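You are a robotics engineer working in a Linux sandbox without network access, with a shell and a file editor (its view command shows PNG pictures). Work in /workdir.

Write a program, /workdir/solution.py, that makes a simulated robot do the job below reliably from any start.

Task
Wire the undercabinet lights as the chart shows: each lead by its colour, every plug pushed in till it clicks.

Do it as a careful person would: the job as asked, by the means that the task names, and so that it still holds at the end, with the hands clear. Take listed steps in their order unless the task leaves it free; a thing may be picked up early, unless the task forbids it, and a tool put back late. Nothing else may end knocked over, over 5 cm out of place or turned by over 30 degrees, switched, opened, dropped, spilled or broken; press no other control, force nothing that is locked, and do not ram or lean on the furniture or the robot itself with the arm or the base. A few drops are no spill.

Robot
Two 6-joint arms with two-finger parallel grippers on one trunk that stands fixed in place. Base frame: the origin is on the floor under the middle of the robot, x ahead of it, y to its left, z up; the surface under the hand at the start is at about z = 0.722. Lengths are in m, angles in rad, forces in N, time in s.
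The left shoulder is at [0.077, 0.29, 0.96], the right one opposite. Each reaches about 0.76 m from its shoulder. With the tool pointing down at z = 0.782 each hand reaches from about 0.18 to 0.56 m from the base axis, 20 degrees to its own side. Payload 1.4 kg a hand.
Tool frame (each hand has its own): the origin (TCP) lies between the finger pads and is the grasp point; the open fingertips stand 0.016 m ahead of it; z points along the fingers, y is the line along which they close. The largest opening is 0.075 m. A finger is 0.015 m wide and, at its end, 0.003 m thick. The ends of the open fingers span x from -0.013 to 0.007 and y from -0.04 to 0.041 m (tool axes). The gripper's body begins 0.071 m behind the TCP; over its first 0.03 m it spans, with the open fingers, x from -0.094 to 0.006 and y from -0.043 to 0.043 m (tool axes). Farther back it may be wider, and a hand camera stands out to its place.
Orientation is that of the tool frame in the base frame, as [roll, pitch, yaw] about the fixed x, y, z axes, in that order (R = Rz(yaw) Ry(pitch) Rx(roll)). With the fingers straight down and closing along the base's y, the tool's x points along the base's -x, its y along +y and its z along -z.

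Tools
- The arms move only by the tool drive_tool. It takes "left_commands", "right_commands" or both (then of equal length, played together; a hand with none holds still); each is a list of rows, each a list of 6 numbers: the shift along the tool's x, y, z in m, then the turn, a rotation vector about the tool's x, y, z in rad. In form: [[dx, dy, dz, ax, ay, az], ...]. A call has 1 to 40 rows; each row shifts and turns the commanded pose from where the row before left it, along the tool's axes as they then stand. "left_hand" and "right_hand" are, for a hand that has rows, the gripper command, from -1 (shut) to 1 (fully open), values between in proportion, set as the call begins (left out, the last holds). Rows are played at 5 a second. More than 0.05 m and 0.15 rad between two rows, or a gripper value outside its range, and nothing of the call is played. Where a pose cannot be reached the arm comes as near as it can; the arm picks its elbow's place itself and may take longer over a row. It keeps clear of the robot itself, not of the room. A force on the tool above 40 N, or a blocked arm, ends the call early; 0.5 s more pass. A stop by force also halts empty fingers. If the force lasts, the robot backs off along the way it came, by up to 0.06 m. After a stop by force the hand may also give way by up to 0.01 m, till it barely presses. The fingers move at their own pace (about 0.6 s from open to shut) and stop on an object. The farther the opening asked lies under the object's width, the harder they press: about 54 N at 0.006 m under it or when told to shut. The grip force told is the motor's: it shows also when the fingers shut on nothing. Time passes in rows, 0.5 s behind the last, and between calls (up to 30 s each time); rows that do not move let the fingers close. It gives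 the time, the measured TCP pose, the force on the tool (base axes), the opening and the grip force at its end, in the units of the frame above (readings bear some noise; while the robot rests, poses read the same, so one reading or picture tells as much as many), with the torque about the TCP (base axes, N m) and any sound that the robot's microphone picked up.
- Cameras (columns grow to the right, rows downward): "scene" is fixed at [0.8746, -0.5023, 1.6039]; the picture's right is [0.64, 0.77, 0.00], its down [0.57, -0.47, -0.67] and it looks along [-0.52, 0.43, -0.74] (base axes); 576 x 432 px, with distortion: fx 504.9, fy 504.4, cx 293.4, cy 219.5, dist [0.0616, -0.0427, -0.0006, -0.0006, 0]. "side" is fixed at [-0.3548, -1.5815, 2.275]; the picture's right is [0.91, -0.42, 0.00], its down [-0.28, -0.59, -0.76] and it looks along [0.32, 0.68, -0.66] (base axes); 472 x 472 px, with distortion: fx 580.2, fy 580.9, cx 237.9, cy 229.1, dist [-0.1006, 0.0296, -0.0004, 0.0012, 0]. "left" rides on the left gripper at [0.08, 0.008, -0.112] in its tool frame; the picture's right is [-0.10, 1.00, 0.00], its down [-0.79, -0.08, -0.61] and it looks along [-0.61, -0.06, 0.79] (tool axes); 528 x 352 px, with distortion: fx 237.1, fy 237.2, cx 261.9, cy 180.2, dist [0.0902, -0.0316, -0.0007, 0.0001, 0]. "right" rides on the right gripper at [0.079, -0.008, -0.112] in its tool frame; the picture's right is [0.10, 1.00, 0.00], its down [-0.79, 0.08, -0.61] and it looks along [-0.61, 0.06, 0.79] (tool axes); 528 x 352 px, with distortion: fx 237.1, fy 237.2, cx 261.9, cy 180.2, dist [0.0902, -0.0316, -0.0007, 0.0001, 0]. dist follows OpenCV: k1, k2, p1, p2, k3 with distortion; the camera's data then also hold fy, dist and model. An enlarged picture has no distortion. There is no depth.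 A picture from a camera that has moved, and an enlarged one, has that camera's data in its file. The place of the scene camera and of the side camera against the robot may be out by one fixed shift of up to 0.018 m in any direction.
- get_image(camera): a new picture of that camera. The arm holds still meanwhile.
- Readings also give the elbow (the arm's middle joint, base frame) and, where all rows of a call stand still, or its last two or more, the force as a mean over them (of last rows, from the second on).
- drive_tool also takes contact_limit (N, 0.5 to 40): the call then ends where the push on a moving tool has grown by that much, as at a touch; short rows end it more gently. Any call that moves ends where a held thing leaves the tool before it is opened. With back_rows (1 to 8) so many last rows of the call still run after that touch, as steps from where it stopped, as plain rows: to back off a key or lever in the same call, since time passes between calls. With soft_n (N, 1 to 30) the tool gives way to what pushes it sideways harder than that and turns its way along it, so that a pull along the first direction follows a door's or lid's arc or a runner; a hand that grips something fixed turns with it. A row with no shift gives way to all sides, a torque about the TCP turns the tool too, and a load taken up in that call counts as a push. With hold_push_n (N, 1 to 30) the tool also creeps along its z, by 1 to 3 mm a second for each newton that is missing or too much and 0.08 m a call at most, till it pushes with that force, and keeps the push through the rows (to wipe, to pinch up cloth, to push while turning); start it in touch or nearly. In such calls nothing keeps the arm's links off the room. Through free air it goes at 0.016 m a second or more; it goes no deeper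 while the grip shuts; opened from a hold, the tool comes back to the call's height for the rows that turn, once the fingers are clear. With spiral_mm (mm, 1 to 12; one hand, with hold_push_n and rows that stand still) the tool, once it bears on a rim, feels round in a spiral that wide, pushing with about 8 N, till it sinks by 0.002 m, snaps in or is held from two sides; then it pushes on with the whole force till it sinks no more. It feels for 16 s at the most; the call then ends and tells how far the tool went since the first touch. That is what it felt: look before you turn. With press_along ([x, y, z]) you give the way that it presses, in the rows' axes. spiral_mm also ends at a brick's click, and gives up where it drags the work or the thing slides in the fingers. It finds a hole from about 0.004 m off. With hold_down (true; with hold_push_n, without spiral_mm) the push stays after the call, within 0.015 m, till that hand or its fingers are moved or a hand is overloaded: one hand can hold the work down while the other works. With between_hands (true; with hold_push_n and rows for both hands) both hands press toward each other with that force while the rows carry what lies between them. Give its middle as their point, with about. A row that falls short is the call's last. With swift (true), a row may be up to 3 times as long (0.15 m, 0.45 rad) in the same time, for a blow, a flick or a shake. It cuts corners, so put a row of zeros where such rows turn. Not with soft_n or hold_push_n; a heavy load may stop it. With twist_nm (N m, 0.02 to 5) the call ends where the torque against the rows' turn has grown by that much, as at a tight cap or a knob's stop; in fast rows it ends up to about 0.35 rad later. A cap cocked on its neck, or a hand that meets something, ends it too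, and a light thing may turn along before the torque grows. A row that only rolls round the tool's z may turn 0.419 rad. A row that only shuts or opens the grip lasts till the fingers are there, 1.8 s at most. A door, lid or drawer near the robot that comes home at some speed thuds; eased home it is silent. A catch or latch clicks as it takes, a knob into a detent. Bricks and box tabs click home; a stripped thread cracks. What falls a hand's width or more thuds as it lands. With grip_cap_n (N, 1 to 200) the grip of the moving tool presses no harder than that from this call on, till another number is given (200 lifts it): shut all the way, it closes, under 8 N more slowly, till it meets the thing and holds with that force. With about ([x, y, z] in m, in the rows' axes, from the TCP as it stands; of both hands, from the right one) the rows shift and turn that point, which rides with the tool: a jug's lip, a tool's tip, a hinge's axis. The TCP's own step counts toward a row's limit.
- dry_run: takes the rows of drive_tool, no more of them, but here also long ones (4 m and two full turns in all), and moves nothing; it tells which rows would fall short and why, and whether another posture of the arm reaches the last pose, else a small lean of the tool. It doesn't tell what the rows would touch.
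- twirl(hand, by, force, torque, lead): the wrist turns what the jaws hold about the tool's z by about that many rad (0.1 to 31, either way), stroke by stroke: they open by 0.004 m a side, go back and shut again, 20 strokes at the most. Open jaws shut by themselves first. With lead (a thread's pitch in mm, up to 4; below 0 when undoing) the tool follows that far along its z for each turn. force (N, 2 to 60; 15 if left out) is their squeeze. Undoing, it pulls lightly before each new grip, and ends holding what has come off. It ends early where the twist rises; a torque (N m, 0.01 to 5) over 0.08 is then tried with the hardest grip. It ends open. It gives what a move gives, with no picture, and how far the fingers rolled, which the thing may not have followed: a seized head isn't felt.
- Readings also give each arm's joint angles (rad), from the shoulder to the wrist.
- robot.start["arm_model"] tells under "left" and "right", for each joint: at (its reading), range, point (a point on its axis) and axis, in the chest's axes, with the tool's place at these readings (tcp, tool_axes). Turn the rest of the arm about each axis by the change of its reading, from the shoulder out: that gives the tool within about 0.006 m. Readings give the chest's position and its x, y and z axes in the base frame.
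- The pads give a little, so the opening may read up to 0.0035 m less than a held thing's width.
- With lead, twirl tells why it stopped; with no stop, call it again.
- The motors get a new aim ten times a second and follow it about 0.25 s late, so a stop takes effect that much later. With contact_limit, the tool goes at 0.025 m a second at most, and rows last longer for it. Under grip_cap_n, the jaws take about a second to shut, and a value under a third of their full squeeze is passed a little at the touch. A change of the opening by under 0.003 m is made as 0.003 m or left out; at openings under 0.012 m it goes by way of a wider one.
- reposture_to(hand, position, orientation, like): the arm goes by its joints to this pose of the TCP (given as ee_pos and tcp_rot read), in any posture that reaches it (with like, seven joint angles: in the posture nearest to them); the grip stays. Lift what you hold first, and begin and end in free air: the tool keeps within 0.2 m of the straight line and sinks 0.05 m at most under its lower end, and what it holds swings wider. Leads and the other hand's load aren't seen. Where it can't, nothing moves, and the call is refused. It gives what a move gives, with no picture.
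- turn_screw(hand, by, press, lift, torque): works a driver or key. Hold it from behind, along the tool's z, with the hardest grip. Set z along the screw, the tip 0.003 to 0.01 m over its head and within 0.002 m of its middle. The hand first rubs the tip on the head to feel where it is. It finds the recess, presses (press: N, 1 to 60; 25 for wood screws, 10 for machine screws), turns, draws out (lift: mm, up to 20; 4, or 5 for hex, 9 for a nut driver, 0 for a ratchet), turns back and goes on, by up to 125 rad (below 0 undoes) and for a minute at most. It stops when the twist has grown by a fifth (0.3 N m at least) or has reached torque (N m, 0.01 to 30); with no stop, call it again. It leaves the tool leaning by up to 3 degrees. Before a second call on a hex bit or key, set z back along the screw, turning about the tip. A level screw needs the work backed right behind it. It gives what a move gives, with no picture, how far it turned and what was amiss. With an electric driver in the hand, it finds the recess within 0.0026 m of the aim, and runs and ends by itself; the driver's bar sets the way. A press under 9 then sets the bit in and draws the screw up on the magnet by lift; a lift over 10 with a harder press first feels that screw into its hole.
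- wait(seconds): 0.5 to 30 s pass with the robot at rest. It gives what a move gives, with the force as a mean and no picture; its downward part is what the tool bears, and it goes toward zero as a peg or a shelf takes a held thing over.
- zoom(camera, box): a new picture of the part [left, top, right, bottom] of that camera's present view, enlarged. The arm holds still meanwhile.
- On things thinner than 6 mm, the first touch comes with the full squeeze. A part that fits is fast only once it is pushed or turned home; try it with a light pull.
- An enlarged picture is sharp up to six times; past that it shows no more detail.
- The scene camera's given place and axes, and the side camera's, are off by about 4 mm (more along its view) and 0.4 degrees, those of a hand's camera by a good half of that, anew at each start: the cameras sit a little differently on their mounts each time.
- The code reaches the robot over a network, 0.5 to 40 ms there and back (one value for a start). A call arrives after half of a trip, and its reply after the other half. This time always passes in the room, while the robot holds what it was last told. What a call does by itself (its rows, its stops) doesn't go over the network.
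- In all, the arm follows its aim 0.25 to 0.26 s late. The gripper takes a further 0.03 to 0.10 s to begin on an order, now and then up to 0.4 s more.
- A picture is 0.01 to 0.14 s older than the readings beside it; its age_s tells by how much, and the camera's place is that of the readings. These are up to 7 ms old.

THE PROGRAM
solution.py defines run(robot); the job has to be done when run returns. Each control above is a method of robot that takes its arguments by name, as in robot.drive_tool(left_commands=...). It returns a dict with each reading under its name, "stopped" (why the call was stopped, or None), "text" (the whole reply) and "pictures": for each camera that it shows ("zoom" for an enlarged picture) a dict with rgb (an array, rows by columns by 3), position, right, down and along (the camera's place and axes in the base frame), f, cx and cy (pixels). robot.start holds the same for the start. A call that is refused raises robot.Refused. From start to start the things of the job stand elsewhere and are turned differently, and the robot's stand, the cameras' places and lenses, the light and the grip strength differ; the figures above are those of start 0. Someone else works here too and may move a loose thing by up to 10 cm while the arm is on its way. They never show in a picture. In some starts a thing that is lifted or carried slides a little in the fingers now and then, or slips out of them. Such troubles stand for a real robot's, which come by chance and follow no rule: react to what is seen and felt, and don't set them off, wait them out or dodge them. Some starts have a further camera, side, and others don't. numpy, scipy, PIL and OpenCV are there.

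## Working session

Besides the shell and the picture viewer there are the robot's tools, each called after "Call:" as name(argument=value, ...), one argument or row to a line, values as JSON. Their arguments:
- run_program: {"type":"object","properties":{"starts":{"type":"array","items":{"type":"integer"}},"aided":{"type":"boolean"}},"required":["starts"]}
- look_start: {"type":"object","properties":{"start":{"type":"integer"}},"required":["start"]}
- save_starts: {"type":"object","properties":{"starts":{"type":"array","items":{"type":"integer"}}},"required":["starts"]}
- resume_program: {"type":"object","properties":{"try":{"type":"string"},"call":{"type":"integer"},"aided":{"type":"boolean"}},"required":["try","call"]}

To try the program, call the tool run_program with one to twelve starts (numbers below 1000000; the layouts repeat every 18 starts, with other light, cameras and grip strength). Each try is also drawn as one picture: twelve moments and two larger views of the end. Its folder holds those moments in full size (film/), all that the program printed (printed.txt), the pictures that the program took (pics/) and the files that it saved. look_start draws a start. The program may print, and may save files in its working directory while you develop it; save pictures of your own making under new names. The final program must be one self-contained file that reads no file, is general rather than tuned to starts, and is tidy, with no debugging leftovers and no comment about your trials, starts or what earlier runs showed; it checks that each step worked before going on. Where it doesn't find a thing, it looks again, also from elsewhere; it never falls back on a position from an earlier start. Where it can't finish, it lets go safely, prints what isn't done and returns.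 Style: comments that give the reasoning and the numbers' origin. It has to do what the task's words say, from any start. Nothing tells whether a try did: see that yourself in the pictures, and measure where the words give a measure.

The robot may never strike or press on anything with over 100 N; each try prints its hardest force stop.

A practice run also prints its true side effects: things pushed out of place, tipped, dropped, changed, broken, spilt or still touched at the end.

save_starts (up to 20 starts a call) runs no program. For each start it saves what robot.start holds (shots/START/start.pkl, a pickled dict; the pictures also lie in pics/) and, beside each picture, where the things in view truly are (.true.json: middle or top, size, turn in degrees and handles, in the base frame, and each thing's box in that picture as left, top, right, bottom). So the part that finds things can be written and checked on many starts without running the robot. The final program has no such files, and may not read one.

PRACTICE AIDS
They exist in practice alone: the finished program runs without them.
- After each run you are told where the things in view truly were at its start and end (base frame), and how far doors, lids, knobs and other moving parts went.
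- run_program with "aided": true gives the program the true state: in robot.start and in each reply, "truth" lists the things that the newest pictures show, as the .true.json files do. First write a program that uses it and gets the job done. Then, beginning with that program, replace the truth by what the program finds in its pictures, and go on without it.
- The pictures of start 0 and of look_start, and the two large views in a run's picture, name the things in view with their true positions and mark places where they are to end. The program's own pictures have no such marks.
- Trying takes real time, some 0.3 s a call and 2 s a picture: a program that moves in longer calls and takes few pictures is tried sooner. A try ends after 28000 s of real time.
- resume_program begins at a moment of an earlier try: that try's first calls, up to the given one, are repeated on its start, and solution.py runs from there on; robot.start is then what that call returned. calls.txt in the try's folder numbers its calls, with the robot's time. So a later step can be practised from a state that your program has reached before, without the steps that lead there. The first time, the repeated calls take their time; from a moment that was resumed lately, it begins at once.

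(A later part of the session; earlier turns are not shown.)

Call:
run_program(
  starts=[0,17],
  aided=true,
)

```text
start 0: the program ran to its end; ended at 742 s after 578 calls; force stops 0; side effects: none; picture: runs/016_start0/film.png
truly, at the start (base frame, m): red lead middle [0.502, 0.394, 0.725]; red plug middle [0.41, 0.488, 0.729], turned -126.0 degrees; red plug middle [0.385, 0.454, 0.729], turned -126.0 degrees; blue lead middle [0.363, 0.403, 0.73]; blue plug middle [0.234, 0.381, 0.729], turned -70.0 degrees; blue plug middle [0.248, 0.341, 0.729], turned -70.0 degrees; green lead middle [0.39, -0.284, 0.725]; green plug middle [0.258, -0.258, 0.729], turned -68.0 degrees; green plug middle [0.274, -0.297, 0.729], turned -68.0 degrees; yellow lead middle [0.353, -0.467, 0.725]; yellow plug middle [0.237, -0.405, 0.729], turned -109.0 degrees; yellow plug middle [0.223, -0.445, 0.729], turned -109.0 degrees
truly, at the end (base frame, m): red lead middle [0.294, 0.151, 0.736]; red plug middle [0.416, 0.072, 0.758], turned 90.0 degrees; red plug middle [0.416, 0.243, 0.757], turned 90.0 degrees; blue lead middle [0.296, 0.052, 0.735]; blue plug middle [0.416, -0.02, 0.758], turned 80.0 degrees; blue plug middle [0.415, 0.147, 0.758], turned 91.0 degrees; green lead middle [0.309, -0.05, 0.737]; green plug middle [0.416, -0.142, 0.758], turned 90.0 degrees; green plug middle [0.416, -0.066, 0.758], turned 91.0 degrees; yellow lead middle [0.305, -0.103, 0.738]; yellow plug middle [0.415, -0.23, 0.757], turned 91.0 degrees; yellow plug middle [0.416, 0.026, 0.758], turned 90.0 degrees
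All eight plugs are in.

start 17: the program ran to its end; ended at 967 s after 785 calls; force stops 2, the hardest at 45 N; side effects: none; picture: runs/016_start17/film.png
truly, at the start (base frame, m): red lead middle [0.64, 0.443, 0.725]; red plug middle [0.518, 0.395, 0.729], turned -59.0 degrees; red plug middle [0.539, 0.359, 0.729], turned -59.0 degrees; blue lead middle [0.478, 0.21, 0.725]; blue plug middle [0.361, 0.232, 0.729], turned -113.0 degrees; blue plug middle [0.345, 0.193, 0.729], turned -113.0 degrees; green lead middle [0.565, -0.41, 0.725]; green plug middle [0.446, -0.357, 0.729], turned -67.0 degrees; green plug middle [0.463, -0.395, 0.729], turned -67.0 degrees; yellow lead middle [0.487, -0.452, 0.725]; yellow plug middle [0.373, -0.382, 0.729], turned -105.0 degrees; yellow plug middle [0.362, -0.423, 0.729], turned -105.0 degrees
truly, at the end (base frame, m): red lead middle [0.393, 0.052, 0.739]; red plug middle [0.516, -0.028, 0.758], turned 90.0 degrees; red plug middle [0.516, 0.143, 0.758], turned 90.0 degrees; blue lead middle [0.406, -0.042, 0.734]; blue plug middle [0.516, -0.12, 0.758], turned 89.0 degrees; blue plug middle [0.516, 0.048, 0.758], turned 90.0 degrees; green lead middle [0.413, -0.147, 0.737]; green plug middle [0.515, -0.242, 0.758], turned 90.0 degrees; green plug middle [0.516, -0.166, 0.758], turned 90.0 degrees; yellow lead middle [0.405, -0.198, 0.738]; yellow plug middle [0.516, -0.33, 0.758], turned 90.0 degrees; yellow plug middle [0.516, -0.074, 0.758], turned 90.0 degrees
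Trying anew: the fingers closed on something other than the blue plug alone
Trying anew: the left arm was stopped: stopped in row 7 (left hand): the force on the tool passed its limit at 45 N (the readings are from after the stop); the commanded pose is now the measured one
Trying anew: the fingers closed on something other than the green plug alone
Trying anew: the fingers closed on something other than the green plug alone
Trying anew: the fingers closed on something other than the green plug alone
Trying anew: the fingers closed on something other than the green plug alone
All eight plugs are in.
```

```bash
cd /workdir; for s in 0 17; do echo == $s; grep -v "^\[[0-9]*\] \(learn\|push\|spot\|gate2\|touch\|hole\)" runs/016_start$s/log.txt | cut -c1-250; done
```

```text
== 0
[0] board [424.4  -1.5 722.    2.    0.    0. ]
[5] mount [ 1.  -1.3 -5.1  0.   0.   0. ]
[23] SURVEY blue [-180.8  338.3    7.  -160.2   -0.1   -1.2] [-195.   377.6    7.1 -160.     0.8   -1.1] truth [-177.  389.    7.  -70.   90.] [-164.  349.    7.  -70.   90.]
[28] closed 0.0129 [ 0.1 -0.  -0.  -0.   0.   0.2] [-2.4 -1.7  3.7] 0.032
[28] landing [-110.    40.     6.9 -105.7    0.     0. ] -1.0
[31] hang [-127.1  179.9  435.5   79.2  -12.7  -40.8] [-108.  184.  431.  -11.   77.] [-39. 236.  23. 161.  13.]
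[44] SURVEY blue [-104.    38.9    7.2  -95.     1.1   -1.9] [-59.4 231.5   7.   30.7  -0.9   0. ] truth [-98.  46.   7. -33.  90.] [-46. 237.   7. 166.  90.]
[49] closed 0.0129 [-0.3 -1.4  0.  -0.4  0.   0.2] [-2.8  1.9  5. ] 0.032
[56] inhand [ 0.5 -0.2 -2.7 -0.1  0.4 -0.2] 66 0.77 0.0129
[66] DEPTH 0 [-21.1  -0.    0.1   0.3  -0.1  -0.3] [-12.4   5.    2.5] 
[75] SEATED DIMMER B [-15.7   0.1   0.3   0.3  -0.   -0. ] [-0.9  0.5  3.6] 
[80] INSPECT DIMMER B [ 0.9  0.1  0.1  4.1 -1.2  0. ] 0.77 hole 0.0 truth [ -9. -18.  36.  83.  90.] [-44. 223.   7. 134.  90.]
[87] SURVEY blue [-55.9 217.6   7.   44.4   0.5   0.9] truth [ -9. -18.  36.  83.  90.] [-44. 223.   7. 134.  90.]
[92] closed 0.0129 [ 1.   0.4  0.4  0.4 -0.1  0. ] [-0.4  0.7  2.5] 0.032
[99] inhand [ 0.1 -0.5 -0.9  0.2  0.6  0.4] 58 0.67 0.0129
[109] DEPTH 0 [-20.3  -0.7   0.2   0.3  -0.1  -0.3] [-10.4   1.3   1.9] 
[118] SEATED SINK [-15.   -0.3   0.1   0.5   0.2  -0.6] [-3.2  2.1  4.9] 
[123] INSPECT SINK [ 0.8  0.1  0.1  4.  -0.8  0. ] 0.77 hole 0.0 truth [ -9. -18.  36.  85.  90.] [ -3. 150.  36.  90.  90.]
[131] SURVEY red [-44.4 451.1   7.1 144.1  -0.9   1.5] [-19.4 484.8   7.1 144.   -0.8   1.3] truth [   3.  490.    7. -126.   90.] [ -23.  457.    7. -126.   90.]
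[140] closed 0.0129 [ 1.1  0.3 -0.8 -0.  -0.  -0.1] [-5.7 -1.7  1.5] 0.032
[140] landing [-110.    40.     6.9 -105.7    0.     0. ] -1.0
[143] hang [-125.1  180.6  438.8   78.9  -13.4  -40.3] [-107.  183.  433.  -11.   98.] [-44. 174.  22. 113.  25.]
[156] SURVEY red [-105.1   36.8    9.7  -63.6   14.4   -2.2] [-40.2 167.8   7.3 -28.8  -1.1  -2.6] truth [-99.  45.  11.  27.  74.] [-29. 173.   7.  61.  90.]
[162] closed 0.0129 [ 0.6 -0.3 -0.  -0.1 -0.2 -0.3] [-0.4  2.   4.7] 0.022
[169] inhand [-0.  -0.  -1.   0.2  0.2  0.4] 57 0.66 0.0129
[179] DEPTH 0 [-20.3   0.4  -0.3   0.2  -0.3  -0.2] [-11.    2.8   0.8] 
[187] SEATED DIMMER IN [-14.6   0.2  -0.3   0.4  -0.2  -0.4] [-3.2  2.2  0.7] 
[192] INSPECT DIMMER IN [ 0.6  0.3  0.   4.5 -1.1  0.3] 0.69 hole 0.0 truth [-6. 74. 36. 90. 90.] [-30. 173.   7.  65.  90.]
[199] SURVEY red [-40.8 167.5   7.2 -25.4  -1.   -2.6] truth [-6. 74. 36. 90. 90.] [-30. 173.   7.  65.  90.]
[209] closed 0.0129 [-0.4 -6.9  0.8 -1.9  0.1 -0.9] [-7.6  3.9 20.2] 0.032
[216] inhand [0.4 0.1 0.5 0.3 1.2 0.6] 46 0.54 0.0129
[226] DEPTH 0 [-24.4   0.3  -0.6   0.1   0.1   0.2] [-12.6   1.    7.7] 
[229] rub [-23.1   0.8  -0.8   0.3   0.4   0.3] [-10.6   0.7  10. ] 
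[232] DEPTH 0.002 [-24.5   0.1  -0.9   0.1   0.2   0.1] [-10.8  -0.3   6. ] 
[235] rub [-21.9   1.3  -0.3   0.4   0.1   0.3] [-6.6 -1.1  6.4] 
[238] DEPTH 0.0035 [-23.7   0.3  -0.8   0.3  -0.    0.2] [-13.3  -0.    4.6] 
[242] MISSED DRIVER OUT [-23.6   0.7  -1.    0.1   0.1   0.1] [-4.1  1.5  1.9] 
[249] inhand [ 0.3 -0.3 -0.4  0.4 -1.7  0.6] 52 0.6 0.0129
[259] DEPTH 0 [-24.4  -0.3  -0.5   0.2  -0.2   0. ] [-13.5   2.    0.9] 
[262] rub [-23.    0.7   0.5   0.5   0.3  -0.2] [-4.5 -0.3  6.8] 
[265] DEPTH 0.002 [-24.5  -0.1  -0.4   0.5   0.2  -0.3] [-13.3   2.4   6.5] 
[268] rub [-19.5   0.3   1.4   0.5  -0.4   0.2] [-6.1 -0.2  4. ] 
[271] DEPTH 0.0035 [-20.6  -0.4   0.7   0.3  -0.2   0.2] [-15.1   1.9   6.6] 
[279] SEATED DRIVER OUT [-16.5  -0.3   0.9   0.5  -0.4  -0.5] [ 2.3 -0.8  4.3] 
[284] INSPECT DRIVER OUT [-0.1  0.2  0.   6.4 -2.   0.4] 0.7 hole 0.15625 truth [-6. 74. 36. 90. 90.] [  0. 245.  35.  90.  91.]
[289] mount [-3.5  2.2  3.3  0.   0.   0. ]
[307] SURVEY green [-170.8 -260.2    7.  -157.9    0.1   -1.5] [-155.2 -298.9    7.2 -158.4   -1.1   -1. ] truth [-175. -250.    7.  -68.   90.] [-161. -290.    7.  -68.   90.]
[312] closed 0.0129 [ 0.2  0.8 -0.4 -0.2  0.1 -0.2] [-0.  -0.2  3.1] 0.032
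[312] landing [-110.  -100.     6.9   92.3    0.     0. ] 1.0
[315] hang [-129.6 -238.4  436.3  -89.9   -6.8   41.9] [ -63. -266.   19.    1.   41.] [-122. -230.  434.  180.   88.]
[328] SURVEY green [-103.4 -100.8    8.6   87.6   -3.6   16.2] [ -65.2 -274.4    7.2    6.     1.1    1.1] truth [ -70. -268.    7.   97.   90.] [-102.  -94.   10.  176.   90.]
[336] closed 0.018 [-0.  -1.4 -0.6 -0.   0.2 -0.4] [1.5 1.4 4.4] 0.032
[343] inhand [  1.9   0.3  -2.2 -34.4  -0.2  17. ] 70 0.91 0.018
[353] DEPTH 0 [-22.8  -0.4  -1.   -0.1   0.3   0.4] [-9.6 -1.4  2.1] 
[356] rub [-20.3  -0.1  -0.9   0.4   0.1   0.3] [-6.3 -1.3  1.3] 
[359] DEPTH 0.002 [-20.8  -0.1  -1.2   0.2  -0.1   0.5] [-14.8  -5.4   0.9] 
[370] SEATED DIMMER C [-15.1  -0.2  -0.9   0.1   0.1   1. ] [-1.3  3.1  4.8] 
[375] INSPECT DIMMER C [-0.   0.3  0.1 39.3 -1.2  0.9] 0.72 hole 0.0 truth [ -71. -266.    7.   78.   90.] [-11. -64.  36.  91.  91.]
[382] SURVEY green [ -66.3 -272.3    7.1  -11.8    0.8    1. ] truth [ -71. -266.    7.   78.   90.] [-11. -64.  36.  91.  91.]
[388] closed 0.0132 [ 0.7 -2.   0.5 -0.2 -0.1 -0.3] [-2.4  1.1  2.5] 0.032
[395] inhand [-0.1  0.3 -0.2  0.   0.6  0.2] 58 0.67 0.0129
[405] DEPTH 0 [-24.   -0.3  -0.3  -0.1   0.3   0.3] [-15.4  -2.8   1.7] 
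[408] rub [-19.3  -0.1   0.8   0.3   0.4   0.4] [-11.   -3.3   8.5] 
[411] DEPTH 0.002 [-20.7  -0.    0.8  -0.    0.7   0.6] [-9.9 -0.8  4.4] 
[419] SEATED RANGE [-16.3   0.2   0.6   0.2   0.2   0.6] [0.7 2.5 5.1] 
[424] INSPECT RANGE [ 0.5  0.4  0.1 -2.3 -1.  -0.2] 0.76 hole 0.0 truth [ -13. -140.   36.   90.   90.] [-11. -64.  36.  91.  91.]
[435] SURVEY yellow [-192.2 -406.8    7.4  161.7   -2.3    1.8] [-206.1 -446.2    7.2  160.9   -1.1   -1.7] truth [-202. -397.    7. -109.   90.] [-217. -436.    7. -109.   90.]
[440] closed 0.0129 [-1.2 -0.1 -0.7  0.1  0.1  0. ] [-1.9  3.   4.2] 0.032
[440] landing [-110.  -190.     6.9   77.1    0.     0. ] 1.0
[443] hang [-130.  -327.9  435.7 -102.4   -1.9   42.4] [ -72. -368.   23.    2.   16.] [-127. -322.  431.  167.   78.]
[456] SURVEY yellow [-105.1 -186.8   11.3   42.2   23.5    4.2] [ -70.9 -368.4    7.3  -21.1    0.2   -5.3] truth [ -79. -362.    7.   69.   90.] [-107. -180.   12.  132.   65.]
[464] closed 0.0129 [-0.9  0.2  0.5 -0.2  0.4 -0.1] [-3.4 -1.9  4.3] 0.022
[471] inhand [ 0.2  0.3 -0.3  0.   0.7  0.1] 64 0.74 0.0129
[481] DEPTH 0 [-19.9   0.1  -0.2  -0.4   0.1   0.1] [-4.2  3.4  3. ] 
[491] SEATED DIMMER A [-14.4  -0.1  -0.1  -0.3  -0.    0.4] [3.6 4.6 4.6] 
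[496] INSPECT DIMMER A [ 0.5  0.3  0.  -5.4 -0.6 -0.3] 0.59 hole 0.0 truth [ -88. -315.    7.   18.   90.] [-7. 28. 36. 90. 90.]
[503] SURVEY yellow [ -81.6 -321.4    7.2  -72.    -1.2   -1.6] truth [ -88. -315.    7.   18.   90.] [-7. 28. 36. 90. 90.]
[510] closed 0.0129 [ 0.  -0.2  0.3 -0.3 -0.   0.5] [-3.6 -1.6  4.2] 0.032
[517] inhand [ 1.9  0.2 -1.5  0.   0.7  0. ] 61 0.71 0.0129
[527] DEPTH 0 [-24.5   0.5  -0.3  -0.1   0.4   0.1] [-17.1  -2.    2.9] 
[530] rub [-22.9   0.7  -0.3   0.4   0.6   0.9] [-6.5 -0.8  8.2] 
[533] DEPTH 0.002 [-24.4  -0.1  -0.8   0.1   0.4   0.8] [-12.   -1.5   3.4] 
[536] rub [-20.3   0.8  -0.3   0.4  -0.1   0.8] [-8.3 -1.3  1.3] 
[539] DEPTH 0.0035 [-20.4  -0.3  -0.8   0.    0.2   0.5] [-14.6  -1.1   2.1] 
[546] SEATED BAR [-17.2  -0.1  -0.6  -0.1   0.4   0.5] [0.4 1.  6.7] 
[551] INSPECT BAR [-1.1  0.1  0.  -4.8 -3.1 -0. ] 0.56 hole 0.0 truth [ -18. -228.   35.   91.   93.] [-7. 28. 36. 90. 90.]
[554] INSPECT DIMMER A [ 0.6  0.2  0.1 -5.7 -1.2 -0.3] 0.67 hole 0.0 truth [ -18. -228.   35.   91.   93.] [-7. 28. 36. 90. 90.]
[557] INSPECT BAR [-0.9  0.2  0.2 -0.5 -3.5  0.2] 0.6 hole 0.0 truth [ -18. -228.   35.   91.   93.] [-7. 28. 36. 90. 90.]
[560] INSPECT DIMMER C [  0.1   0.3   0.1 -48.5  -1.6  -0.4] 0.7 hole 0.0 truth [ -13. -140.   36.   90.   90.] [-11. -64.  36.  91.  91.]
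[563] INSPECT RANGE [ 0.3  0.3  0.1 -3.5 -1.1 -0.6] 0.75 hole 0.0 truth [ -13. -140.   36.   90.   90.] [-11. -64.  36.  91.  91.]
[567] INSPECT DIMMER IN [ 0.6  0.2  0.1  4.8 -1.2  0.2] 0.61 hole 0.0 truth [-6. 74. 36. 90. 90.] [  0. 245.  35.  90.  91.]
[570] INSPECT DRIVER OUT [-0.1  0.   0.  -9.4 -1.6 -0.3] 0.64 hole 0.0 truth [-6. 74. 36. 90. 90.] [  0. 245.  35.  90.  91.]
[573] INSPECT DIMMER B [ 0.6  0.1  0.1  4.5 -1.3  0. ] 0.69 hole 0.0 truth [ -9. -18.  36.  80.  90.] [ -4. 149.  36.  91.  91.]
[576] INSPECT SINK [-0.7 -0.1  0.   3.3 -1.6  1. ] 0.73 hole 0.0 truth [ -9. -18.  36.  80.  90.] [ -4. 149.  36.  91.  91.]
[577] END [] [577]
== 17
[0] board [ 540.  -100.5  722.    -0.1    0.     0. ]
[5] mount [-2.8 -0.3 -0.5  0.   0.   0. ]
[26] SURVEY blue [-184.8  291.4    6.9  157.2    0.1   -0.4] [-167.6  329.5    7.   156.5   -0.3   -0.9] truth [-180.  332.    7. -113.   90.] [-196.  293.    7. -113.   90.]
[31] closed 0.013 [-0.9  0.3  0.3  0.  -0.1 -0.3] [ 5.1 -1.6  3.7] 0.032
[31] landing [-110.    40.     6.9 -110.     0.     0. ] -1.0
[34] hang [-128.4  177.7  435.    72.4   -9.9  -41. ] [-126.  177.  431.  -18.   91.] [-59. 181.  19. 158.  40.]
[47] SURVEY blue [-108.2   40.7    8.5  -90.2    0.6  -26.5] [-50.3 183.8   7.  -24.5   0.2  -1.2] truth [-119.   43.   10.    0.   90.] [-61. 186.   7.  65.  90.]
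[53] closed 0.0185 [ 0.4 -0.1  1.  -0.6 -0.   0.2] [ 2.  -0.2  4.3] 0.032
[53] TROUBLE the fingers closed on something other than the blue plug alone
[64] SURVEY blue [-108.3   40.8    8.6  -89.6    0.9  -28.1] [-50.3 183.8   7.  -24.4   0.2  -1.3] truth [-119.   43.   10.    0.   90.] [-61. 186.   7.  65.  90.]
[69] closed 0.0181 [ 0.5 -0.9  0.5 -0.2  0.1 -0.1] [-1.1  0.2  1.6] 0.032
[76] inhand [ -1.    0.    0.7 -49.3   0.   36.4] 69 0.88 0.0181
[86] DEPTH 0 [-24.    3.4  -6.3   1.3   1.1  -0.1] [-3.3 -5.6  1.5] 
[89] rub [-22.    4.   -4.9   1.    0.7  -0.4] [-12.9   7.9  -0.1] 
[92] DEPTH 0.002 [-24.3   3.1  -8.5   1.4   1.1  -0.2] [  0.9 -12.4  -0.3] 
[95] rub [-20.9   2.9  -1.5   1.   -0.3  -0.5] [  1.1 -10.6   3.2] 
[98] DEPTH 0.0035 [-20.2  -1.   -0.9   0.7   0.1  -0.3] [ -2.9 -10.    4.7] 
[109] MISSED DIMMER B [-18.3  -0.4  -0.9   0.6   0.7  -1. ] [-8.5  5.4  3.6] 
[116] inhand [ 3.2 -0.  -0.1  0.2 -7.8  0.7] 58 0.67 0.0132
[126] DEPTH 0 [-25.1  -0.1  -2.1   0.4   0.6   0.1] [-9.7  0.6  3.9] 
[129] rub [-18.6   1.4  -0.1   0.6   0.4   0.2] [ 0.2 -6.9  6.5] 
[132] DEPTH 0.002 [-21.8   0.5  -1.1   0.8   0.5   0.1] [-14.4   5.7   2.7] 
[135] rub [-17.5   1.6  -0.2   0.7   0.3   0.3] [-0.9 -6.9  6. ] 
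[138] DEPTH 0.0035 [-21.4   0.4  -1.4   0.8   0.5   0. ] [-14.1   3.9   4.6] 
[142] MISSED DIMMER B [-21.5   0.7  -1.3   0.4   0.3  -0. ] [ 3.7 -6.8  6.7] 
[149] inhand [-1.5 -0.4  1.6 -0.  -1.3 -0.2] 69 0.8 0.013
[159] DEPTH 0 [-20.1  -0.4   0.1   0.1  -0.1  -0. ] [-18.4   8.4   2. ] 
[167] SEATED DIMMER B [-15.   -0.3   0.2   0.3  -0.3  -1. ] [-10.8   7.7   1.6] 
[172] INSPECT DIMMER B [  0.5   0.3   0.1 -20.1  -0.7  -0.2] 0.79 hole 0.0 truth [-24. -20.  36.  90.  90.] [-64. 180.   7. 114.  90.]
[179] SURVEY blue [-52.7 178.    6.9  23.6   0.2  -0.2] truth [-24. -20.  36.  90.  90.] [-64. 180.   7. 114.  90.]
[188] closed 0.013 [-0.4  0.5  0.3  0.3  0.1 -0.1] [-1.9  2.   3.8] 0.032
[195] inhand [-0.4 -0.1  1.1  0.2  0.4  0.3] 55 0.64 0.013
[205] DEPTH 0 [-20.1  -0.    0.1   0.2  -0.1  -0.2] [-8.3  0.5  2.6] 
[213] SEATED SINK [-15.6  -0.    0.    0.5  -0.   -0.4] [-1.  -1.5  5.1] 
[218] INSPECT SINK [ 0.5  0.2  0.1  3.2 -1.2  0.2] 0.87 hole 0.0 truth [-24. -20.  36.  90.  90.] [-24. 148.  36.  90.  90.]
[226] SURVEY red [   9.8  455.5    7.1 -149.4    0.8   -1.7] [ -11.6  491.5    7.2 -149.4    1.7   -0.7] truth [-23. 495.   7. -59.  90.] [ -2. 459.   7. -59.  90.]
[234] closed 0.013 [ 0.5  0.9 -1.1  0.1  0.1  0.2] [-9.8 -1.8  3.3] 0.032
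[234] landing [ -85.    40.     6.9 -108.1    0.     0. ] -1.0
[237] hang [-125.4  179.2  432.6   76.   -11.1  -40.7] [-126.  178.  430.  -14.   99.] [-49. 169.  21. 150.  30.]
[250] SURVEY red [-79.1  41.    8.8 -65.8   9.2  -1.9] [-36.6 161.    7.6 -45.9  -2.5  -3.1] truth [-90.  44.  10.  24.  79.] [-48. 164.   7.  45.  90.]
[261] closed 0.013 [ 0.2  0.7 -0.7 -0.1 -0.1  0.2] [ 4.9 -4.1 -1. ] 0.022
[268] inhand [-2.9 -0.2 -1.   0.2 -0.7  0.3] 58 0.67 0.013
[278] DEPTH 0 [-18.5   0.2  -0.3   0.5   0.3  -0.1] [-9.2  0.2  3.7] 
[287] SEATED DIMMER IN [-13.3   0.3  -0.4   0.4  -0.2  -0.6] [-2.8  1.8  0.8] 
[292] INSPECT DIMMER IN [ 1.   0.3  0.1  2.5 -0.2  0.2] 0.75 hole 0.0 truth [-24.  72.  36.  90.  89.] [-53. 160.   7.  79.  90.]
[299] SURVEY red [-42.6 157.6   7.1 -11.6  -0.8  -1.4] truth [-24.  72.  36.  90.  89.] [-53. 160.   7.  79.  90.]
[309] closed 0.0134 [ 2.2 -4.1  1.1 -0.9 -0.5  0.6] [ 0.8 -1.4  7.3] 0.032
[310] STOPPED stops so far: 1, the hardest at 45 N / stopped in row 7 (left hand): the force on the tool passed its limit at 45 N (the readings are from after the stop); the commanded pose is now the measured one
[310] TROUBLE the left arm was stopped: stopped in row 7 (left hand): the force on the tool passed its limit at 45 N (the readings are from after the stop); the commanded pose is now the measured one
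[314] STOPPED stops so far: 2, the hardest at 45 N / stopped in row 6 (left hand): the force on the tool passed its limit at 42 N (the readings are from after the stop); the commanded pose is now the measured one
[323] SURVEY red [-41.7 172.7   7.1  24.   -0.8   1.3] truth [-24.  72.  36.  90.  89.] [-52. 175.   7. 114.  90.]
[334] closed 0.013 [ 2.9  0.2  0.4  0.3 -0.9  0. ] [-5.5  3.8  7.1] 0.027
[341] inhand [ 0.2 -0.4  0.6  0.4  0.8  0.9] 62 0.72 0.013
[351] DEPTH 0 [-20.9  -0.6   0.7  -0.3  -0.    0.2] [-17.5   2.1   4.8] stops so far: 2, the hardest at 45 N
[359] SEATED DRIVER OUT [-16.4  -0.5   1.1   0.3   0.4  -0.7] [-3.3 -0.5  5.6] stops so far: 2, the hardest at 45 N
[364] INSPECT DRIVER OUT [ 0.7  0.1  0.1  4.8 -1.   0.4] 0.69 hole 0.0 truth [-24.  72.  36.  90.  90.] [-25. 243.  36.  90.  89.]
[369] mount [-0.2 -0.4  1.7  0.   0.   0. ]
[387] SURVEY green [ -83.2 -258.7    7.2 -157.4   -0.9   -1.6] [ -66.8 -297.2    7.2 -156.5    1.    -2.1] truth [ -94. -257.    7.  -67.   90.] [ -76. -295.    7.  -67.   90.]
[395] closed 0.0132 [-2.5  3.8  2.7  1.   1.   0.2] [ 0.6  1.4 19.2] 0.022
[395] landing [-135.  -220.     6.9   54.1    0.     0. ] 1.0
[398] hang [-135.3 -347.1  423.5 -129.    -9.    43.8] [ -75. -394.   14.  -36.   62.] [-134. -353.  418.  141.   90.]
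[411] SURVEY green [-124.3 -218.1    8.4   77.2    1.6   19.3] [ -68.7 -380.8    7.    -0.6    0.5   -1.1] truth [ -79. -379.    7.   89.   90.] [-135. -216.   10.  168.   90.]
[419] closed 0.0187 [-0.   0.5 -0.4  0.1 -0.1 -0. ] [ 1.2 -1.2  2. ] 0.032
[419] TROUBLE the fingers closed on something other than the green plug alone
[430] SURVEY green [-124.6 -217.7    8.4   77.8    1.7   19. ] [ -68.7 -380.7    7.1   -0.5    0.8   -0.9] truth [ -79. -379.    7.   89.   90.] [-136. -216.   10.  168.   90.]
[436] closed 0.0187 [-0.   0.2  0.4  0.1  0.1 -0.4] [-0.8 -0.6  4.3] 0.032
[436] TROUBLE the fingers closed on something other than the green plug alone
[447] SURVEY green [-124.6 -217.1    8.3   78.     1.3   19.2] [ -68.7 -380.8    7.1   -0.5    0.7   -0.9] truth [ -79. -379.    7.   89.   90.] [-136. -215.   10.  169.   90.]
[447] BY CORD [-124.6 -217.1    8.3   78.     1.3   19.2]
[454] closed 0.0021 [ 2.5 -0.6  0.1 -0.  -0.5 -0.2] [-2.5  1.   3.2] 0.032
[454] landing [-110.  -220.     6.9   80.1    0.     0. ] 1.0
[467] SURVEY green [ -99.4 -218.3    8.5   73.6   -1.3   22.6] [ -68.4 -381.4    7.1    2.9    0.9   -1.3] truth [ -79. -380.    7.   93.   90.] [-111. -216.   10.  163.   90.]
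[473] closed 0.0183 [ 1.1 -0.6  0.1  0.1  0.  -0.1] [-4.5  1.2  3.2] 0.032
[473] TROUBLE the fingers closed on something other than the green plug alone
[484] SURVEY green [ -98.8 -218.2    7.8   73.1   -0.7   11.4] [ -68.1 -381.3    7.1    2.9    0.7   -1.1] truth [ -79. -380.    7.   93.   90.] [-110. -216.   10.  163.   90.]
[491] closed 0.0185 [ 0.9  0.2 -0.9  0.3 -0.2 -0.2] [-4.   0.6  1.9] 0.022
[491] TROUBLE the fingers closed on something other than the green plug alone
[502] SURVEY green [ -99.  -218.     7.8   70.9   -0.8   12.2] [ -68.3 -381.2    7.1    3.     1.    -1. ] truth [ -79. -380.    7.   93.   90.] [-110. -216.   10.  161.   90.]
[502] BY CORD [ -99.  -218.     7.8   70.9   -0.8   12.2]
[507] closed 0.0021 [ 0.8 -0.   0.1  0.   0.1 -0.4] [ 0.2 -0.6  2.9] 0.032
[507] landing [-110.  -220.     6.9   71.5    0.     0. ] 1.0
[520] SURVEY green [-100.6 -223.2    7.6   60.6   -1.4    6.1] [ -68.3 -381.3    7.2    3.     1.2   -1.1] truth [ -79. -380.    7.   93.   90.] [-112. -221.    9.  150.   90.]
[530] closed 0.0174 [ 0.2 -0.2 -0.3  0.   0.1 -0.2] [-0.9 -0.1  1.8] 0.032
[537] inhand [  1.1   0.4  -2.3 -21.1   0.2  10.5] 75 0.94 0.0172
[547] DEPTH 0 [-20.4   0.1   0.1  -0.2  -0.1   0.2] [-15.5  -3.    1.9] stops so far: 2, the hardest at 45 N
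[556] SEATED DIMMER C [-15.2  -0.3  -0.4  -0.6   0.    0.3] [-1.2 -0.   4.2] stops so far: 2, the hardest at 45 N
[561] INSPECT DIMMER C [ 0.5  0.5  0.1 22.4 -1.2  0.5] 0.81 hole 0.0 truth [ -92. -372.    7.   87.   90.] [-24. -66.  36.  90.  90.]
[568] SURVEY green [ -81.4 -373.3    7.1   -2.6    0.9    0.8] truth [ -92. -372.    7.   87.   90.] [-24. -66.  36.  90.  90.]
[573] closed 0.013 [ 0.4 -0.2  1.2  0.2 -0.2 -0.1] [-3.1  1.7  4.2] 0.022
[580] inhand [-0.1  0.6  0.3 -0.2  0.1 -0.7] 53 0.62 0.013
[590] DEPTH 0 [-20.3   0.6   0.2   0.   -0.1  -0.2] [-16.4  -2.4   3.2] stops so far: 2, the hardest at 45 N
[596] STOPPED stops so far: 3, the hardest at 45 N / stopped in row 3 (right hand): the arm was blocked; the commanded pose is now the measured one
[597] SEATED RANGE [-15.4   0.6   0.6  -0.1   1.2   0.2] [-2.2  1.3  0.9] stops so far: 3, the hardest at 45 N / stopped in row 3 (right hand): the arm was blocked; the commanded pose is now the measured one
[602] INSPECT RANGE [ 0.8  0.6  0.1 -3.1  0.2 -1.2] 0.7 hole 0.0 truth [ -25. -142.   36.   89.   89.] [-24. -66.  36.  90.  90.]
[610] SURVEY yellow [-137.7 -263.4    7.6  154.     3.    -1.5] [-167.6 -324.8    7.2  165.8   -0.2   -4. ] truth [-148. -262.    7. -116.   90.] [-177. -323.    7. -104.   90.]
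[616] closed 0.013 [-0.1  0.8 -0.6 -0.1  0.2 -0.2] [-4.5  1.   2.7] 0.032
[616] landing [-110.  -160.     6.9   63.6    0.     0. ] 1.0
[619] hang [-128.  -296.9  435.1 -119.7   -9.4   41.3] [ -64. -359.   21.  -15.   30.] [-130. -298.  431.  150.   90.]
[632] SURVEY yellow [-106.  -158.3    9.6   47.    12.4    5.6] [ -70.1 -354.9    7.5  -16.2   -1.3    5.1] truth [ -80. -353.    7.   73.   90.] [-117. -156.   11.  135.   71.]
[642] closed 0.013 [-0.8  1.3 -0.5  0.1  0.  -0. ] [ 0.  -0.6  0.5] 0.022
[649] inhand [-1.   0.4 -1.9 -0.   0.5  0. ] 66 0.78 0.013
[659] DEPTH 0 [-20.6  -0.2  -0.3  -0.2   0.    0.3] [-16.7  -5.8   1.6] stops so far: 3, the hardest at 45 N
[670] SEATED DIMMER A [-14.7  -0.   -0.2  -0.1   0.1   0.2] [-7.7 -2.7  2.2] stops so far: 3, the hardest at 45 N
[675] INSPECT DIMMER A [ 0.6  0.5  0.1 -4.2 -1.3 -0.4] 0.77 hole 0.0 truth [ -89. -317.    7.   26.   90.] [-24.  26.  36.  90.  90.]
[682] SURVEY yellow [ -79.3 -319.7    6.9  -64.1   -0.1   -0.9] truth [ -89. -317.    7.   26.   90.] [-24.  26.  36.  90.  90.]
[688] closed 0.013 [ 0.4 -0.8  0.9  0.  -0.1  0.3] [-4.3  1.4  2.8] 0.032
[695] inhand [-0.6  0.3  0.2 -0.2  0.4 -0.3] 53 0.62 0.013
[705] DEPTH 0 [-23.7  -0.1  -1.   -0.1   0.6   0. ] [-9.6  0.6  3.4] stops so far: 3, the hardest at 45 N
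[708] rub [-22.5   0.1  -0.3   0.2   0.6  -0.5] [-5.8 -0.   4.4] stops so far: 3, the hardest at 45 N
[711] DEPTH 0.002 [-23.1  -0.1  -0.5   0.2   0.6  -0.4] [-13.6   0.6   4.1] stops so far: 3, the hardest at 45 N
[714] rub [-19.7   0.6   0.7   0.5   0.4  -0.3] [-7.8 -0.7  4.9] stops so far: 3, the hardest at 45 N
[717] DEPTH 0.0035 [-20.2  -0.1   0.4   0.2   0.5  -0.4] [-9.   0.6  3.5] stops so far: 3, the hardest at 45 N
[725] SEATED BAR [-15.8  -0.    0.4   0.    0.3  -0.1] [ 2.8 -0.7  3.6] stops so far: 3, the hardest at 45 N
[730] INSPECT BAR [ 0.4  0.6  0.1 -4.4 -0.6 -0.9] 0.72 hole 0.0 truth [ -24. -230.   36.   90.   90.] [-24.  26.  36.  90.  90.]
[733] INSPECT DIMMER A [ 0.6  0.3  0.1 -4.5 -0.6  0.3] 0.63 hole 0.0 truth [ -24. -230.   36.   90.   90.] [-24.  26.  36.  90.  90.]
[736] INSPECT BAR [ 0.5  0.6  0.1 -4.3 -0.5 -0.6] 0.65 hole 0.0 truth [ -24. -230.   36.   90.   90.] [-24.  26.  36.  90.  90.]
[739] INSPECT DIMMER C [ 0.8  0.5  0.1 23.2 -1.3  0.2] 0.78 hole 0.0 truth [ -25. -142.   36.   90.   90.] [-24. -66.  36.  90.  90.]
[742] INSPECT RANGE [ 0.4  0.7  0.1 -3.1 -0.7 -0.7] 0.67 hole 0.0 truth [ -25. -142.   36.   90.   90.] [-24. -66.  36.  90.  90.]
[746] INSPECT DIMMER IN [ 0.4  0.3  0.1  3.4 -0.8 -0. ] 0.79 hole 0.0 truth [-24.  72.  36.  90.  90.] [-25. 243.  36.  90.  89.]
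[749] INSPECT DRIVER OUT [ 0.9  0.   0.   5.4 -1.1  0.3] 0.71 hole 0.0 truth [-24.  72.  36.  90.  90.] [-25. 243.  36.  90.  89.]
[752] INSPECT DIMMER B [  0.4   0.4   0.1 -19.5  -0.9  -0.8] 0.79 hole 0.0 truth [-24. -20.  36.  89.  90.] [-26. 147.  36.  91.  91.]
[755] INSPECT SINK [-1.8 -0.3  0.1  0.8 -1.9  1.2] 0.85 hole 0.0 truth [-24. -20.  36.  89.  90.] [-26. 147.  36.  91.  91.]
[764] closed 0.0132 [ 0.1  0.5 -1.3  0.3  0.3 -0. ] [-3.5  2.3  2.7] 0.027
[783] INSPECT SINK [ 0.   0.2  0.1  2.6 -2.1  0.2] 0.9 hole 0.0 truth [-24. -20.  36.  89.  90.] [-24. 148.  36.  90.  91.]
[784] END [] [784]
```

View /workdir/runs/016_start17/film.png

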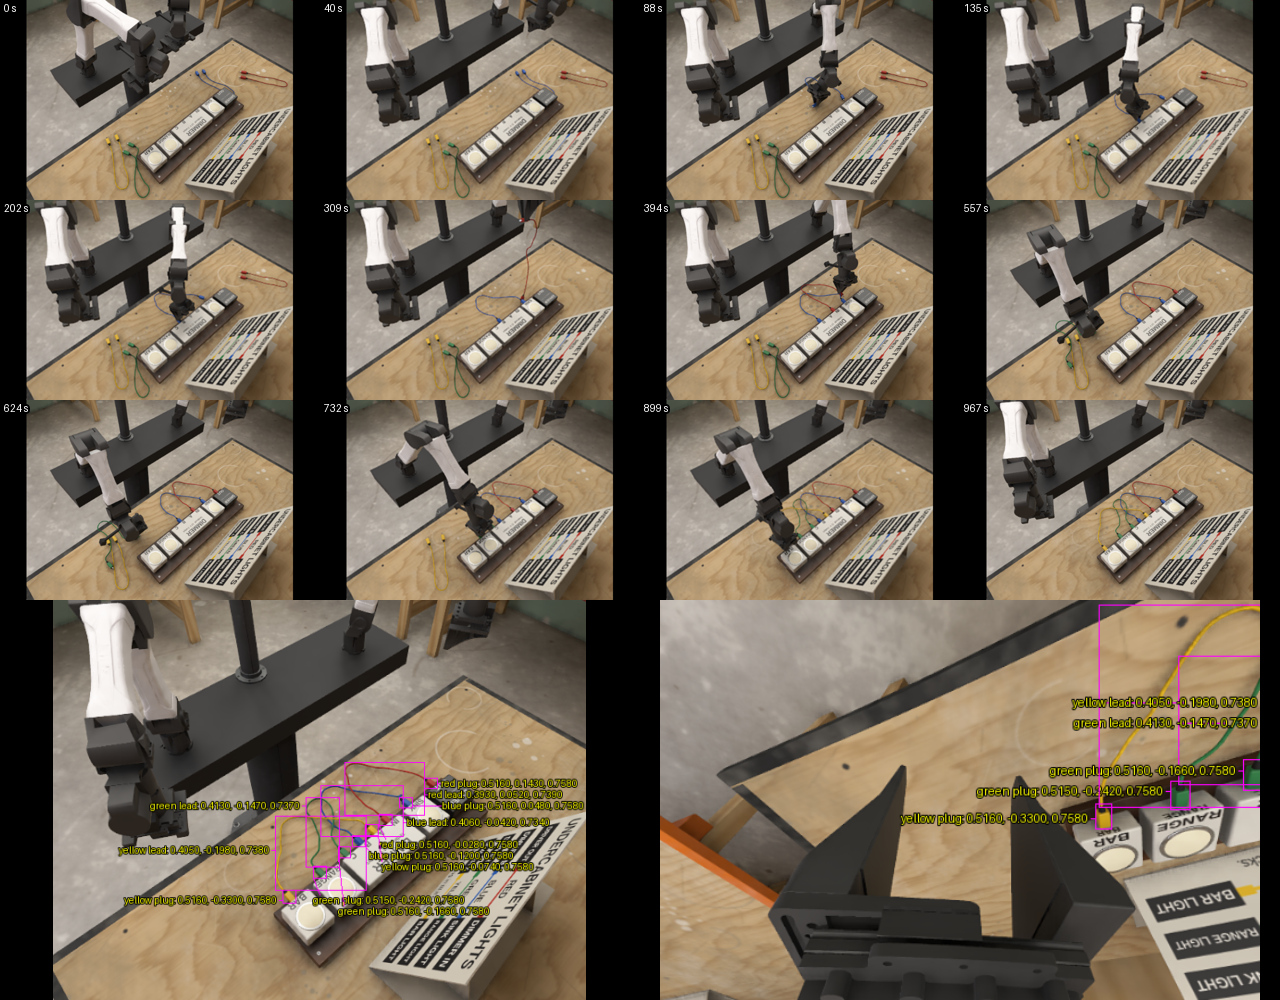

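```bash
cd /workdir; awk -F'[][]' '$2>=69 && $2<=167' runs/016_start17/log.txt | cut -c1-150; grep -h "snap\|pop" runs/016_start*/log.txt | cut -c1-120;  awk -F'[][]' '$2>=590 && $2<=597' runs/016_start17/log.txt | cut -c1-190
```

```text
[69] closed 0.0181 [ 0.5 -0.9  0.5 -0.2  0.1 -0.1] [-1.1  0.2  1.6] 0.032
[75] learn 252 0.61 4.5 [-0.4 -1.2  1.5  0.   0.1 -0.1]
[76] inhand [ -1.    0.    0.7 -49.3   0.   36.4] 69 0.88 0.0181
[76] hole DIMMER B -0.0 [0.   0.36 0.44] 0.5625
[80] learn 240 0.6 2.8 [-0.3 -0.5  0.3 -0.1  0.  -0.1]
[80] gate2 [-26.5  -5.    5.8  -1.   -0.7  -0.1] [-7.8  8.4  1.6] 
[81] touch [-23.5  -0.5  -0.8  -0.1   0.2   0.2] [-9.6  9.1  2. ] 
[82] push 2 [-23.6   2.8  -2.8   0.5   0.6  -0.3] [-10.2   9.    1.1] 
[83] push 4 [-22.7   4.   -6.2   0.7   0.3  -0.2] [  4.2 -10.   -0.6] 
[84] push 6 [-21.8   4.9  -6.    0.8   0.2  -0.1] [  3.7 -11.7  -1. ] 
[85] push 8 [-21.3   4.8  -3.5   1.    0.3   0. ] [-3.3 -5.6  1.5] 
[86] learn 214 0.6 7.9 [-2.6 -1.5 -2.6  0.4  0.8 -0.1]
[86] DEPTH 0 [-24.    3.4  -6.3   1.3   1.1  -0.1] [-3.3 -5.6  1.5] 
[87] push 6 [-21.7   4.7  -3.9   1.    0.5  -0.2] [-15.6   9.7   0.5] 
[88] push 4 [-22.1   4.   -4.3   0.9   0.6  -0.3] [ 1.8 -8.5  0.5] 
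[89] rub [-22.    4.   -4.9   1.    0.7  -0.4] [-12.9   7.9  -0.1] 
[90] push 6 [-21.6   4.4  -5.3   1.1   0.7  -0.2] [ 0.3 -7.4 -0.4] 
[91] push 8 [-20.8   4.8  -5.4   0.9   0.4  -0.1] [  0.9 -12.4  -0.3] 
[92] learn 207 0.6 7.9 [-3.4 -1.7 -2.9  0.5  0.7 -0. ]
[92] DEPTH 0.002 [-24.3   3.1  -8.5   1.4   1.1  -0.2] [  0.9 -12.4  -0.3] 
[93] push 6 [-21.6   4.3  -5.4   1.    0.7  -0.2] [-9.1  4.4  1.1] 
[94] push 4 [-22.3   4.2  -6.7   0.9   0.5  -0.2] [  2.8 -10.1   0.4] 
[95] rub [-20.9   2.9  -1.5   1.   -0.3  -0.5] [  1.1 -10.6   3.2] 
[96] push 6 [-17.9   1.2   0.1   0.5  -0.3  -0.3] [-14.    9.6   2.9] 
[97] push 8 [-16.2   1.9   0.5   0.4  -0.4  -0.1] [ -2.9 -10.    4.7] 
[98] learn 237 0.61 8.0 [-3.9 -2.9 -1.3  0.3  0.5 -0.2]
[98] DEPTH 0.0035 [-20.2  -1.   -0.9   0.7   0.1  -0.3] [ -2.9 -10.    4.7] 
[99] push 10 [-14.4   2.1   0.6   0.4  -0.2  -0.1] [-5.3 -9.2  6.3] 
[100] push 12 [-13.    2.5   0.9   0.5  -0.2  -0.1] [-20.2   5.6   3.4] 
[101] push 14 [-11.1   2.8   1.2   0.4  -0.2  -0. ] [-21.2   4.5   3.5] 
[102] push 16 [-9.7  2.6  1.2  0.7 -0.3  0. ] [-20.4   0.5   5.7] 
[103] push 18 [-15.2   0.   -0.3   0.5   0.7  -0.7] [-1.6 -4.7  5.3] 
[104] push 20 [-10.1   3.4   2.2   0.2  -0.5  -0.1] [-23.3   6.    2.6] 
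[105] push 22 [-7.   3.4  2.1  0.4 -0.4 -0. ] [-22.3  -2.1   5.5] 
[106] push 13 [-11.9   2.4   1.1   0.5  -0.   -0.3] [-5.2 -8.6  6.3] 
[107] push 6 [-14.5   1.4  -0.2   0.6   0.3  -0.7] [-1.7 -7.2  5.8] 
[108] push 0 [-16.7   0.9  -1.3   0.4   0.4  -0.9] [-8.5  5.4  3.6] 
[109] learn 245 0.64 8.2 [-1.6 -1.3  0.5  0.2  0.4 -0.1]
[109] MISSED DIMMER B [-18.3  -0.4  -0.9   0.6   0.7  -1. ] [-8.5  5.4  3.6] 
[115] learn 257 0.63 3.5 [ 0.6 -1.1  1.7 -0.1 -0.   0. ]
[116] inhand [ 3.2 -0.  -0.1  0.2 -7.8  0.7] 58 0.67 0.0132
[116] hole DIMMER B -0.15 [ 0.   -0.48  1.7 ] 0.84375
[120] learn 313 0.8 2.9 [-0.8 -0.5 -0.4  0.2  0.  -0.2]
[120] gate2 [-30.5  -1.3  -0.2  -0.2  -0.   -0.1] [-6.2  6.8  1.1] 
[121] touch [-24.4   0.1  -0.5  -0.4   0.6   0.2] [-10.4   9.5   1.7] 
[122] push 2 [-23.6   0.1  -0.8  -0.2   0.6   0.3] [-11.7   9.1   2.3] 
[123] push 4 [-22.5   0.3  -0.5   0.2   0.7   0.5] [-13.1   9.4   2.2] 
[124] push 6 [-21.5   0.7  -0.5   0.4   0.6   0.6] [-14.1   8.    3.1] 
[125] push 8 [-20.5   1.3  -0.1   0.4   0.4   0.5] [-9.7  0.6  3.9] 
[126] learn 300 0.82 7.9 [-4.6 -1.4 -1.9  0.   0.3 -0.4]
[126] DEPTH 0 [-25.1  -0.1  -2.1   0.4   0.6   0.1] [-9.7  0.6  3.9] 
[127] push 6 [-18.4   1.3   0.4   0.6   0.1   0.6] [-0.9 -5.3  4.2] 
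[128] push 4 [-18.5   1.2   0.2   0.7   0.4   0.4] [-12.4   5.6   2.7] 
[129] rub [-18.6   1.4  -0.1   0.6   0.4   0.2] [ 0.2 -6.9  6.5] 
[130] push 6 [-18.    1.6   0.1   0.6   0.3   0.3] [-14.2   6.8   3.8] 
[131] push 8 [-16.8   1.6   0.7   0.7   0.3   0.5] [-14.4   5.7   2.7] 
[132] learn 302 0.81 8.0 [-4.9 -1.  -1.8  0.1  0.2 -0.4]
[132] DEPTH 0.002 [-21.8   0.5  -1.1   0.8   0.5   0.1] [-14.4   5.7   2.7] 
[133] push 6 [-17.1   1.8   0.4   0.6   0.3   0.3] [-0.7 -6.8  5.7] 
[134] push 4 [-18.    1.4  -0.3   0.6   0.4   0.4] [-11.7   6.8   2.6] 
[135] rub [-17.5   1.6  -0.2   0.7   0.3   0.3] [-0.9 -6.9  6. ] 
[136] push 6 [-17.3   1.9  -0.1   0.5   0.2   0.4] [-0.1 -7.   7. ] 
[137] push 8 [-15.5   2.    0.3   0.7   0.3   0.5] [-14.1   3.9   4.6] 
[138] learn 291 0.79 8.0 [-5.8 -1.5 -1.6  0.1  0.2 -0.5]
[138] DEPTH 0.0035 [-21.4   0.4  -1.4   0.8   0.5   0. ] [-14.1   3.9   4.6] 
[139] push 5 [-17.4   1.5   0.    0.6   0.4   0.2] [-0.5 -6.6  5.5] 
[140] push 2 [-18.9   1.2  -0.5   0.5   0.5   0.2] [ 2.8 -6.5  6.6] 
[141] push 0 [-19.9   1.2  -1.    0.4   0.4   0.1] [ 3.7 -6.8  6.7] 
[142] learn 304 0.82 8.1 [-1.6 -0.5 -0.3  0.  -0.1 -0.2]
[142] MISSED DIMMER B [-21.5   0.7  -1.3   0.4   0.3  -0. ] [ 3.7 -6.8  6.7] 
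[148] learn 307 0.8 3.3 [-0.5 -0.3  0.1  0.  -0.  -0.1]
[149] inhand [-1.5 -0.4  1.6 -0.  -1.3 -0.2] 69 0.8 0.013
[149] hole DIMMER B -0.3 [-0.    0.35  0.16] 0.8125
[153] learn 336 0.83 3.0 [-0.  -0.1 -0.6  0.1  0.  -0. ]
[153] gate2 [-26.3  -3.    5.6  -0.8  -0.9  -0.1] [-0.4 -0.3 -0.2] 
[154] touch [-23.6  -3.4   2.   -0.8   0.7  -0.2] [-11.4   7.4   1.3] 
[155] push 2 [-22.6  -0.3  -2.   -0.4   0.4   0.1] [ 4.9 -6.   1.1] 
[156] push 4 [-21.2   1.   -1.1  -0.    0.2   0. ] [-12.4   7.2   1.5] 
[157] push 6 [-17.9   1.2   0.9   0.1  -0.2   0.3] [-14.9   8.3   0.7] 
[158] push 8 [-15.6   2.3   0.9   0.2  -0.3   0.5] [-18.4   8.4   2. ] 
[159] learn 325 0.83 7.8 [-4.4 -2.6 -0.8 -0.1  0.2 -0.5]
[159] DEPTH 0 [-20.1  -0.4   0.1   0.1  -0.1  -0. ] [-18.4   8.4   2. ] 
[160] push 10 [-13.4   2.7   1.1   0.5  -0.2   0.2] [-22.4   8.7   2.6] 
[161] push 12 [-9.9  2.8  1.6  0.2 -0.6  0.4] [-16.9   4.6   1.5] heard: snap
[162] push 14 [-7.9  3.8  1.9  0.8 -0.6  0. ] [-27.3   9.8   2.5] 
[163] push 16 [-6.7  4.8  2.2  1.1 -0.3 -0.1] [-12.2  -5.3   4.3] 
[164] push 10 [-10.1   2.5   1.4   0.2  -0.8  -0.3] [-1.2 -6.7  3.9] 
[165] push 4 [-12.5   1.3   0.9   0.2  -0.7  -0.6] [ 3.6 -6.6  3.4] 
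[166] push 0 [-14.1   0.9   0.    0.3  -0.2  -0.8] [-10.8   7.7   1.6] 
[167] learn 323 0.82 8.0 [-0.9 -1.2  0.2 -0.  -0.1 -0.2]
[167] SEATED DIMMER B [-15.   -0.3   0.2   0.3  -0.3  -1. ] [-10.8   7.7   1.6] 
[69] push 14 [-10.3   2.7   1.7   0.6  -0.5   0.7] [-20.6   8.6   2.5] heard: snap
[112] push 14 [-11.    0.9   2.4   0.4  -0.9   0.4] [-18.1   3.2   0.2] heard: snap
[181] push 12 [-11.7   1.7   1.3   0.7  -1.    0.3] [-16.2   5.6   1.9] heard: snap
[273] push 12 [-12.7   0.5   2.3   0.2  -1.2   0.4] [-16.8   3.1   1.7] heard: snap
[364] push 18 [-8.8  0.2  0.9  0.4 -0.9 -0.1] [-26.8  -4.4   3.1] heard: snap
[413] push 12 [-12.5   0.2   1.8   0.3  -0.3   0.1] [-9.2  1.7  3.8] heard: snap
[485] push 16 [-9.   0.2  1.6  0.  -0.7 -0.4] [-23.9  -9.8   1.9] heard: snap
[540] push 10 [-14.4   0.1   0.6   0.1  -0.4   0.5] [-16.5  -2.4  -0.6] heard: snap
[161] push 12 [-9.9  2.8  1.6  0.2 -0.6  0.4] [-16.9   4.6   1.5] heard: snap
[207] push 12 [-10.8   1.6   2.2   0.5  -0.7   0.2] [-16.8   3.1   1.1] heard: snap
[281] push 14 [-8.1  1.8  1.5  0.4 -0.7  0.3] [-12.1  -0.9   3.5] heard: snap
[353] push 12 [-11.9   0.8   2.6   0.1  -0.3   0.2] [-24.5   3.5   5.5] heard: snap / stops so far: 2, the hardest at 45
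[550] push 14 [-11.9  -2.3   2.7  -0.7  -0.6  -0.3] [-16.8  -2.4   2.7] heard: snap / stops so far: 2, the hardest at 45
[594] push 16 [-10.1  -1.7   2.9  -0.3  -0.4  -0.5] [-27.   -0.9   2.8] heard: snap / stops so far: 2, the hardest at 45
[664] push 18 [-8.2 -3.7  2.6 -0.9 -0.6 -0.5] [-27.1  -6.4   3.2] heard: snap / stops so far: 3, the hardest at 45 N
[719] push 12 [-12.    0.9   2.2   0.1  -0.3  -0.2] [-19.    0.2   2. ] heard: snap / stops so far: 3, the hardest at 45
[590] learn 206 0.68 7.7 [-2.4  1.1 -1.2  0.2  0.2  0.2]
[590] DEPTH 0 [-20.3   0.6   0.2   0.   -0.1  -0.2] [-16.4  -2.4   3.2] stops so far: 2, the hardest at 45 N
[591] push 10 [-16.7  -1.2   2.   -0.1  -0.1  -0.5] [-12.3   0.1   2.8] stops so far: 2, the hardest at 45 N
[592] push 12 [-15.5  -1.    2.1  -0.1  -0.1  -0.5] [-19.6  -1.    4.6] stops so far: 2, the hardest at 45 N
[593] push 14 [-13.1  -0.5   2.4  -0.1  -0.4  -0.5] [-21.4  -1.9   3.2] stops so far: 2, the hardest at 45 N
[594] push 16 [-10.1  -1.7   2.9  -0.3  -0.4  -0.5] [-27.   -0.9   2.8] heard: snap / stops so far: 2, the hardest at 45 N
[595] push 18 [-9.3 -2.1  3.1 -0.3  0.  -0.3] [-31.2  -0.8   5.8] stops so far: 2, the hardest at 45 N
[596] STOPPED stops so far: 3, the hardest at 45 N / stopped in row 3 (right hand): the arm was blocked; the commanded pose is now the measured one
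[596] push 20 [-14.2  -0.9   1.3  -0.2   1.2   0.1] [-2.2  1.3  0.9] stops so far: 3, the hardest at 45 N / stopped in row 3 (right hand): the arm was blocked; the commanded pose is now the 
[597] learn 207 0.68 7.8 [-1.2  1.4 -0.7  0.1 -0.   0.2]
[597] SEATED RANGE [-15.4   0.6   0.6  -0.1   1.2   0.2] [-2.2  1.3  0.9] stops so far: 3, the hardest at 45 N / stopped in row 3 (right hand): the arm was blocked; the commanded pose is now
```

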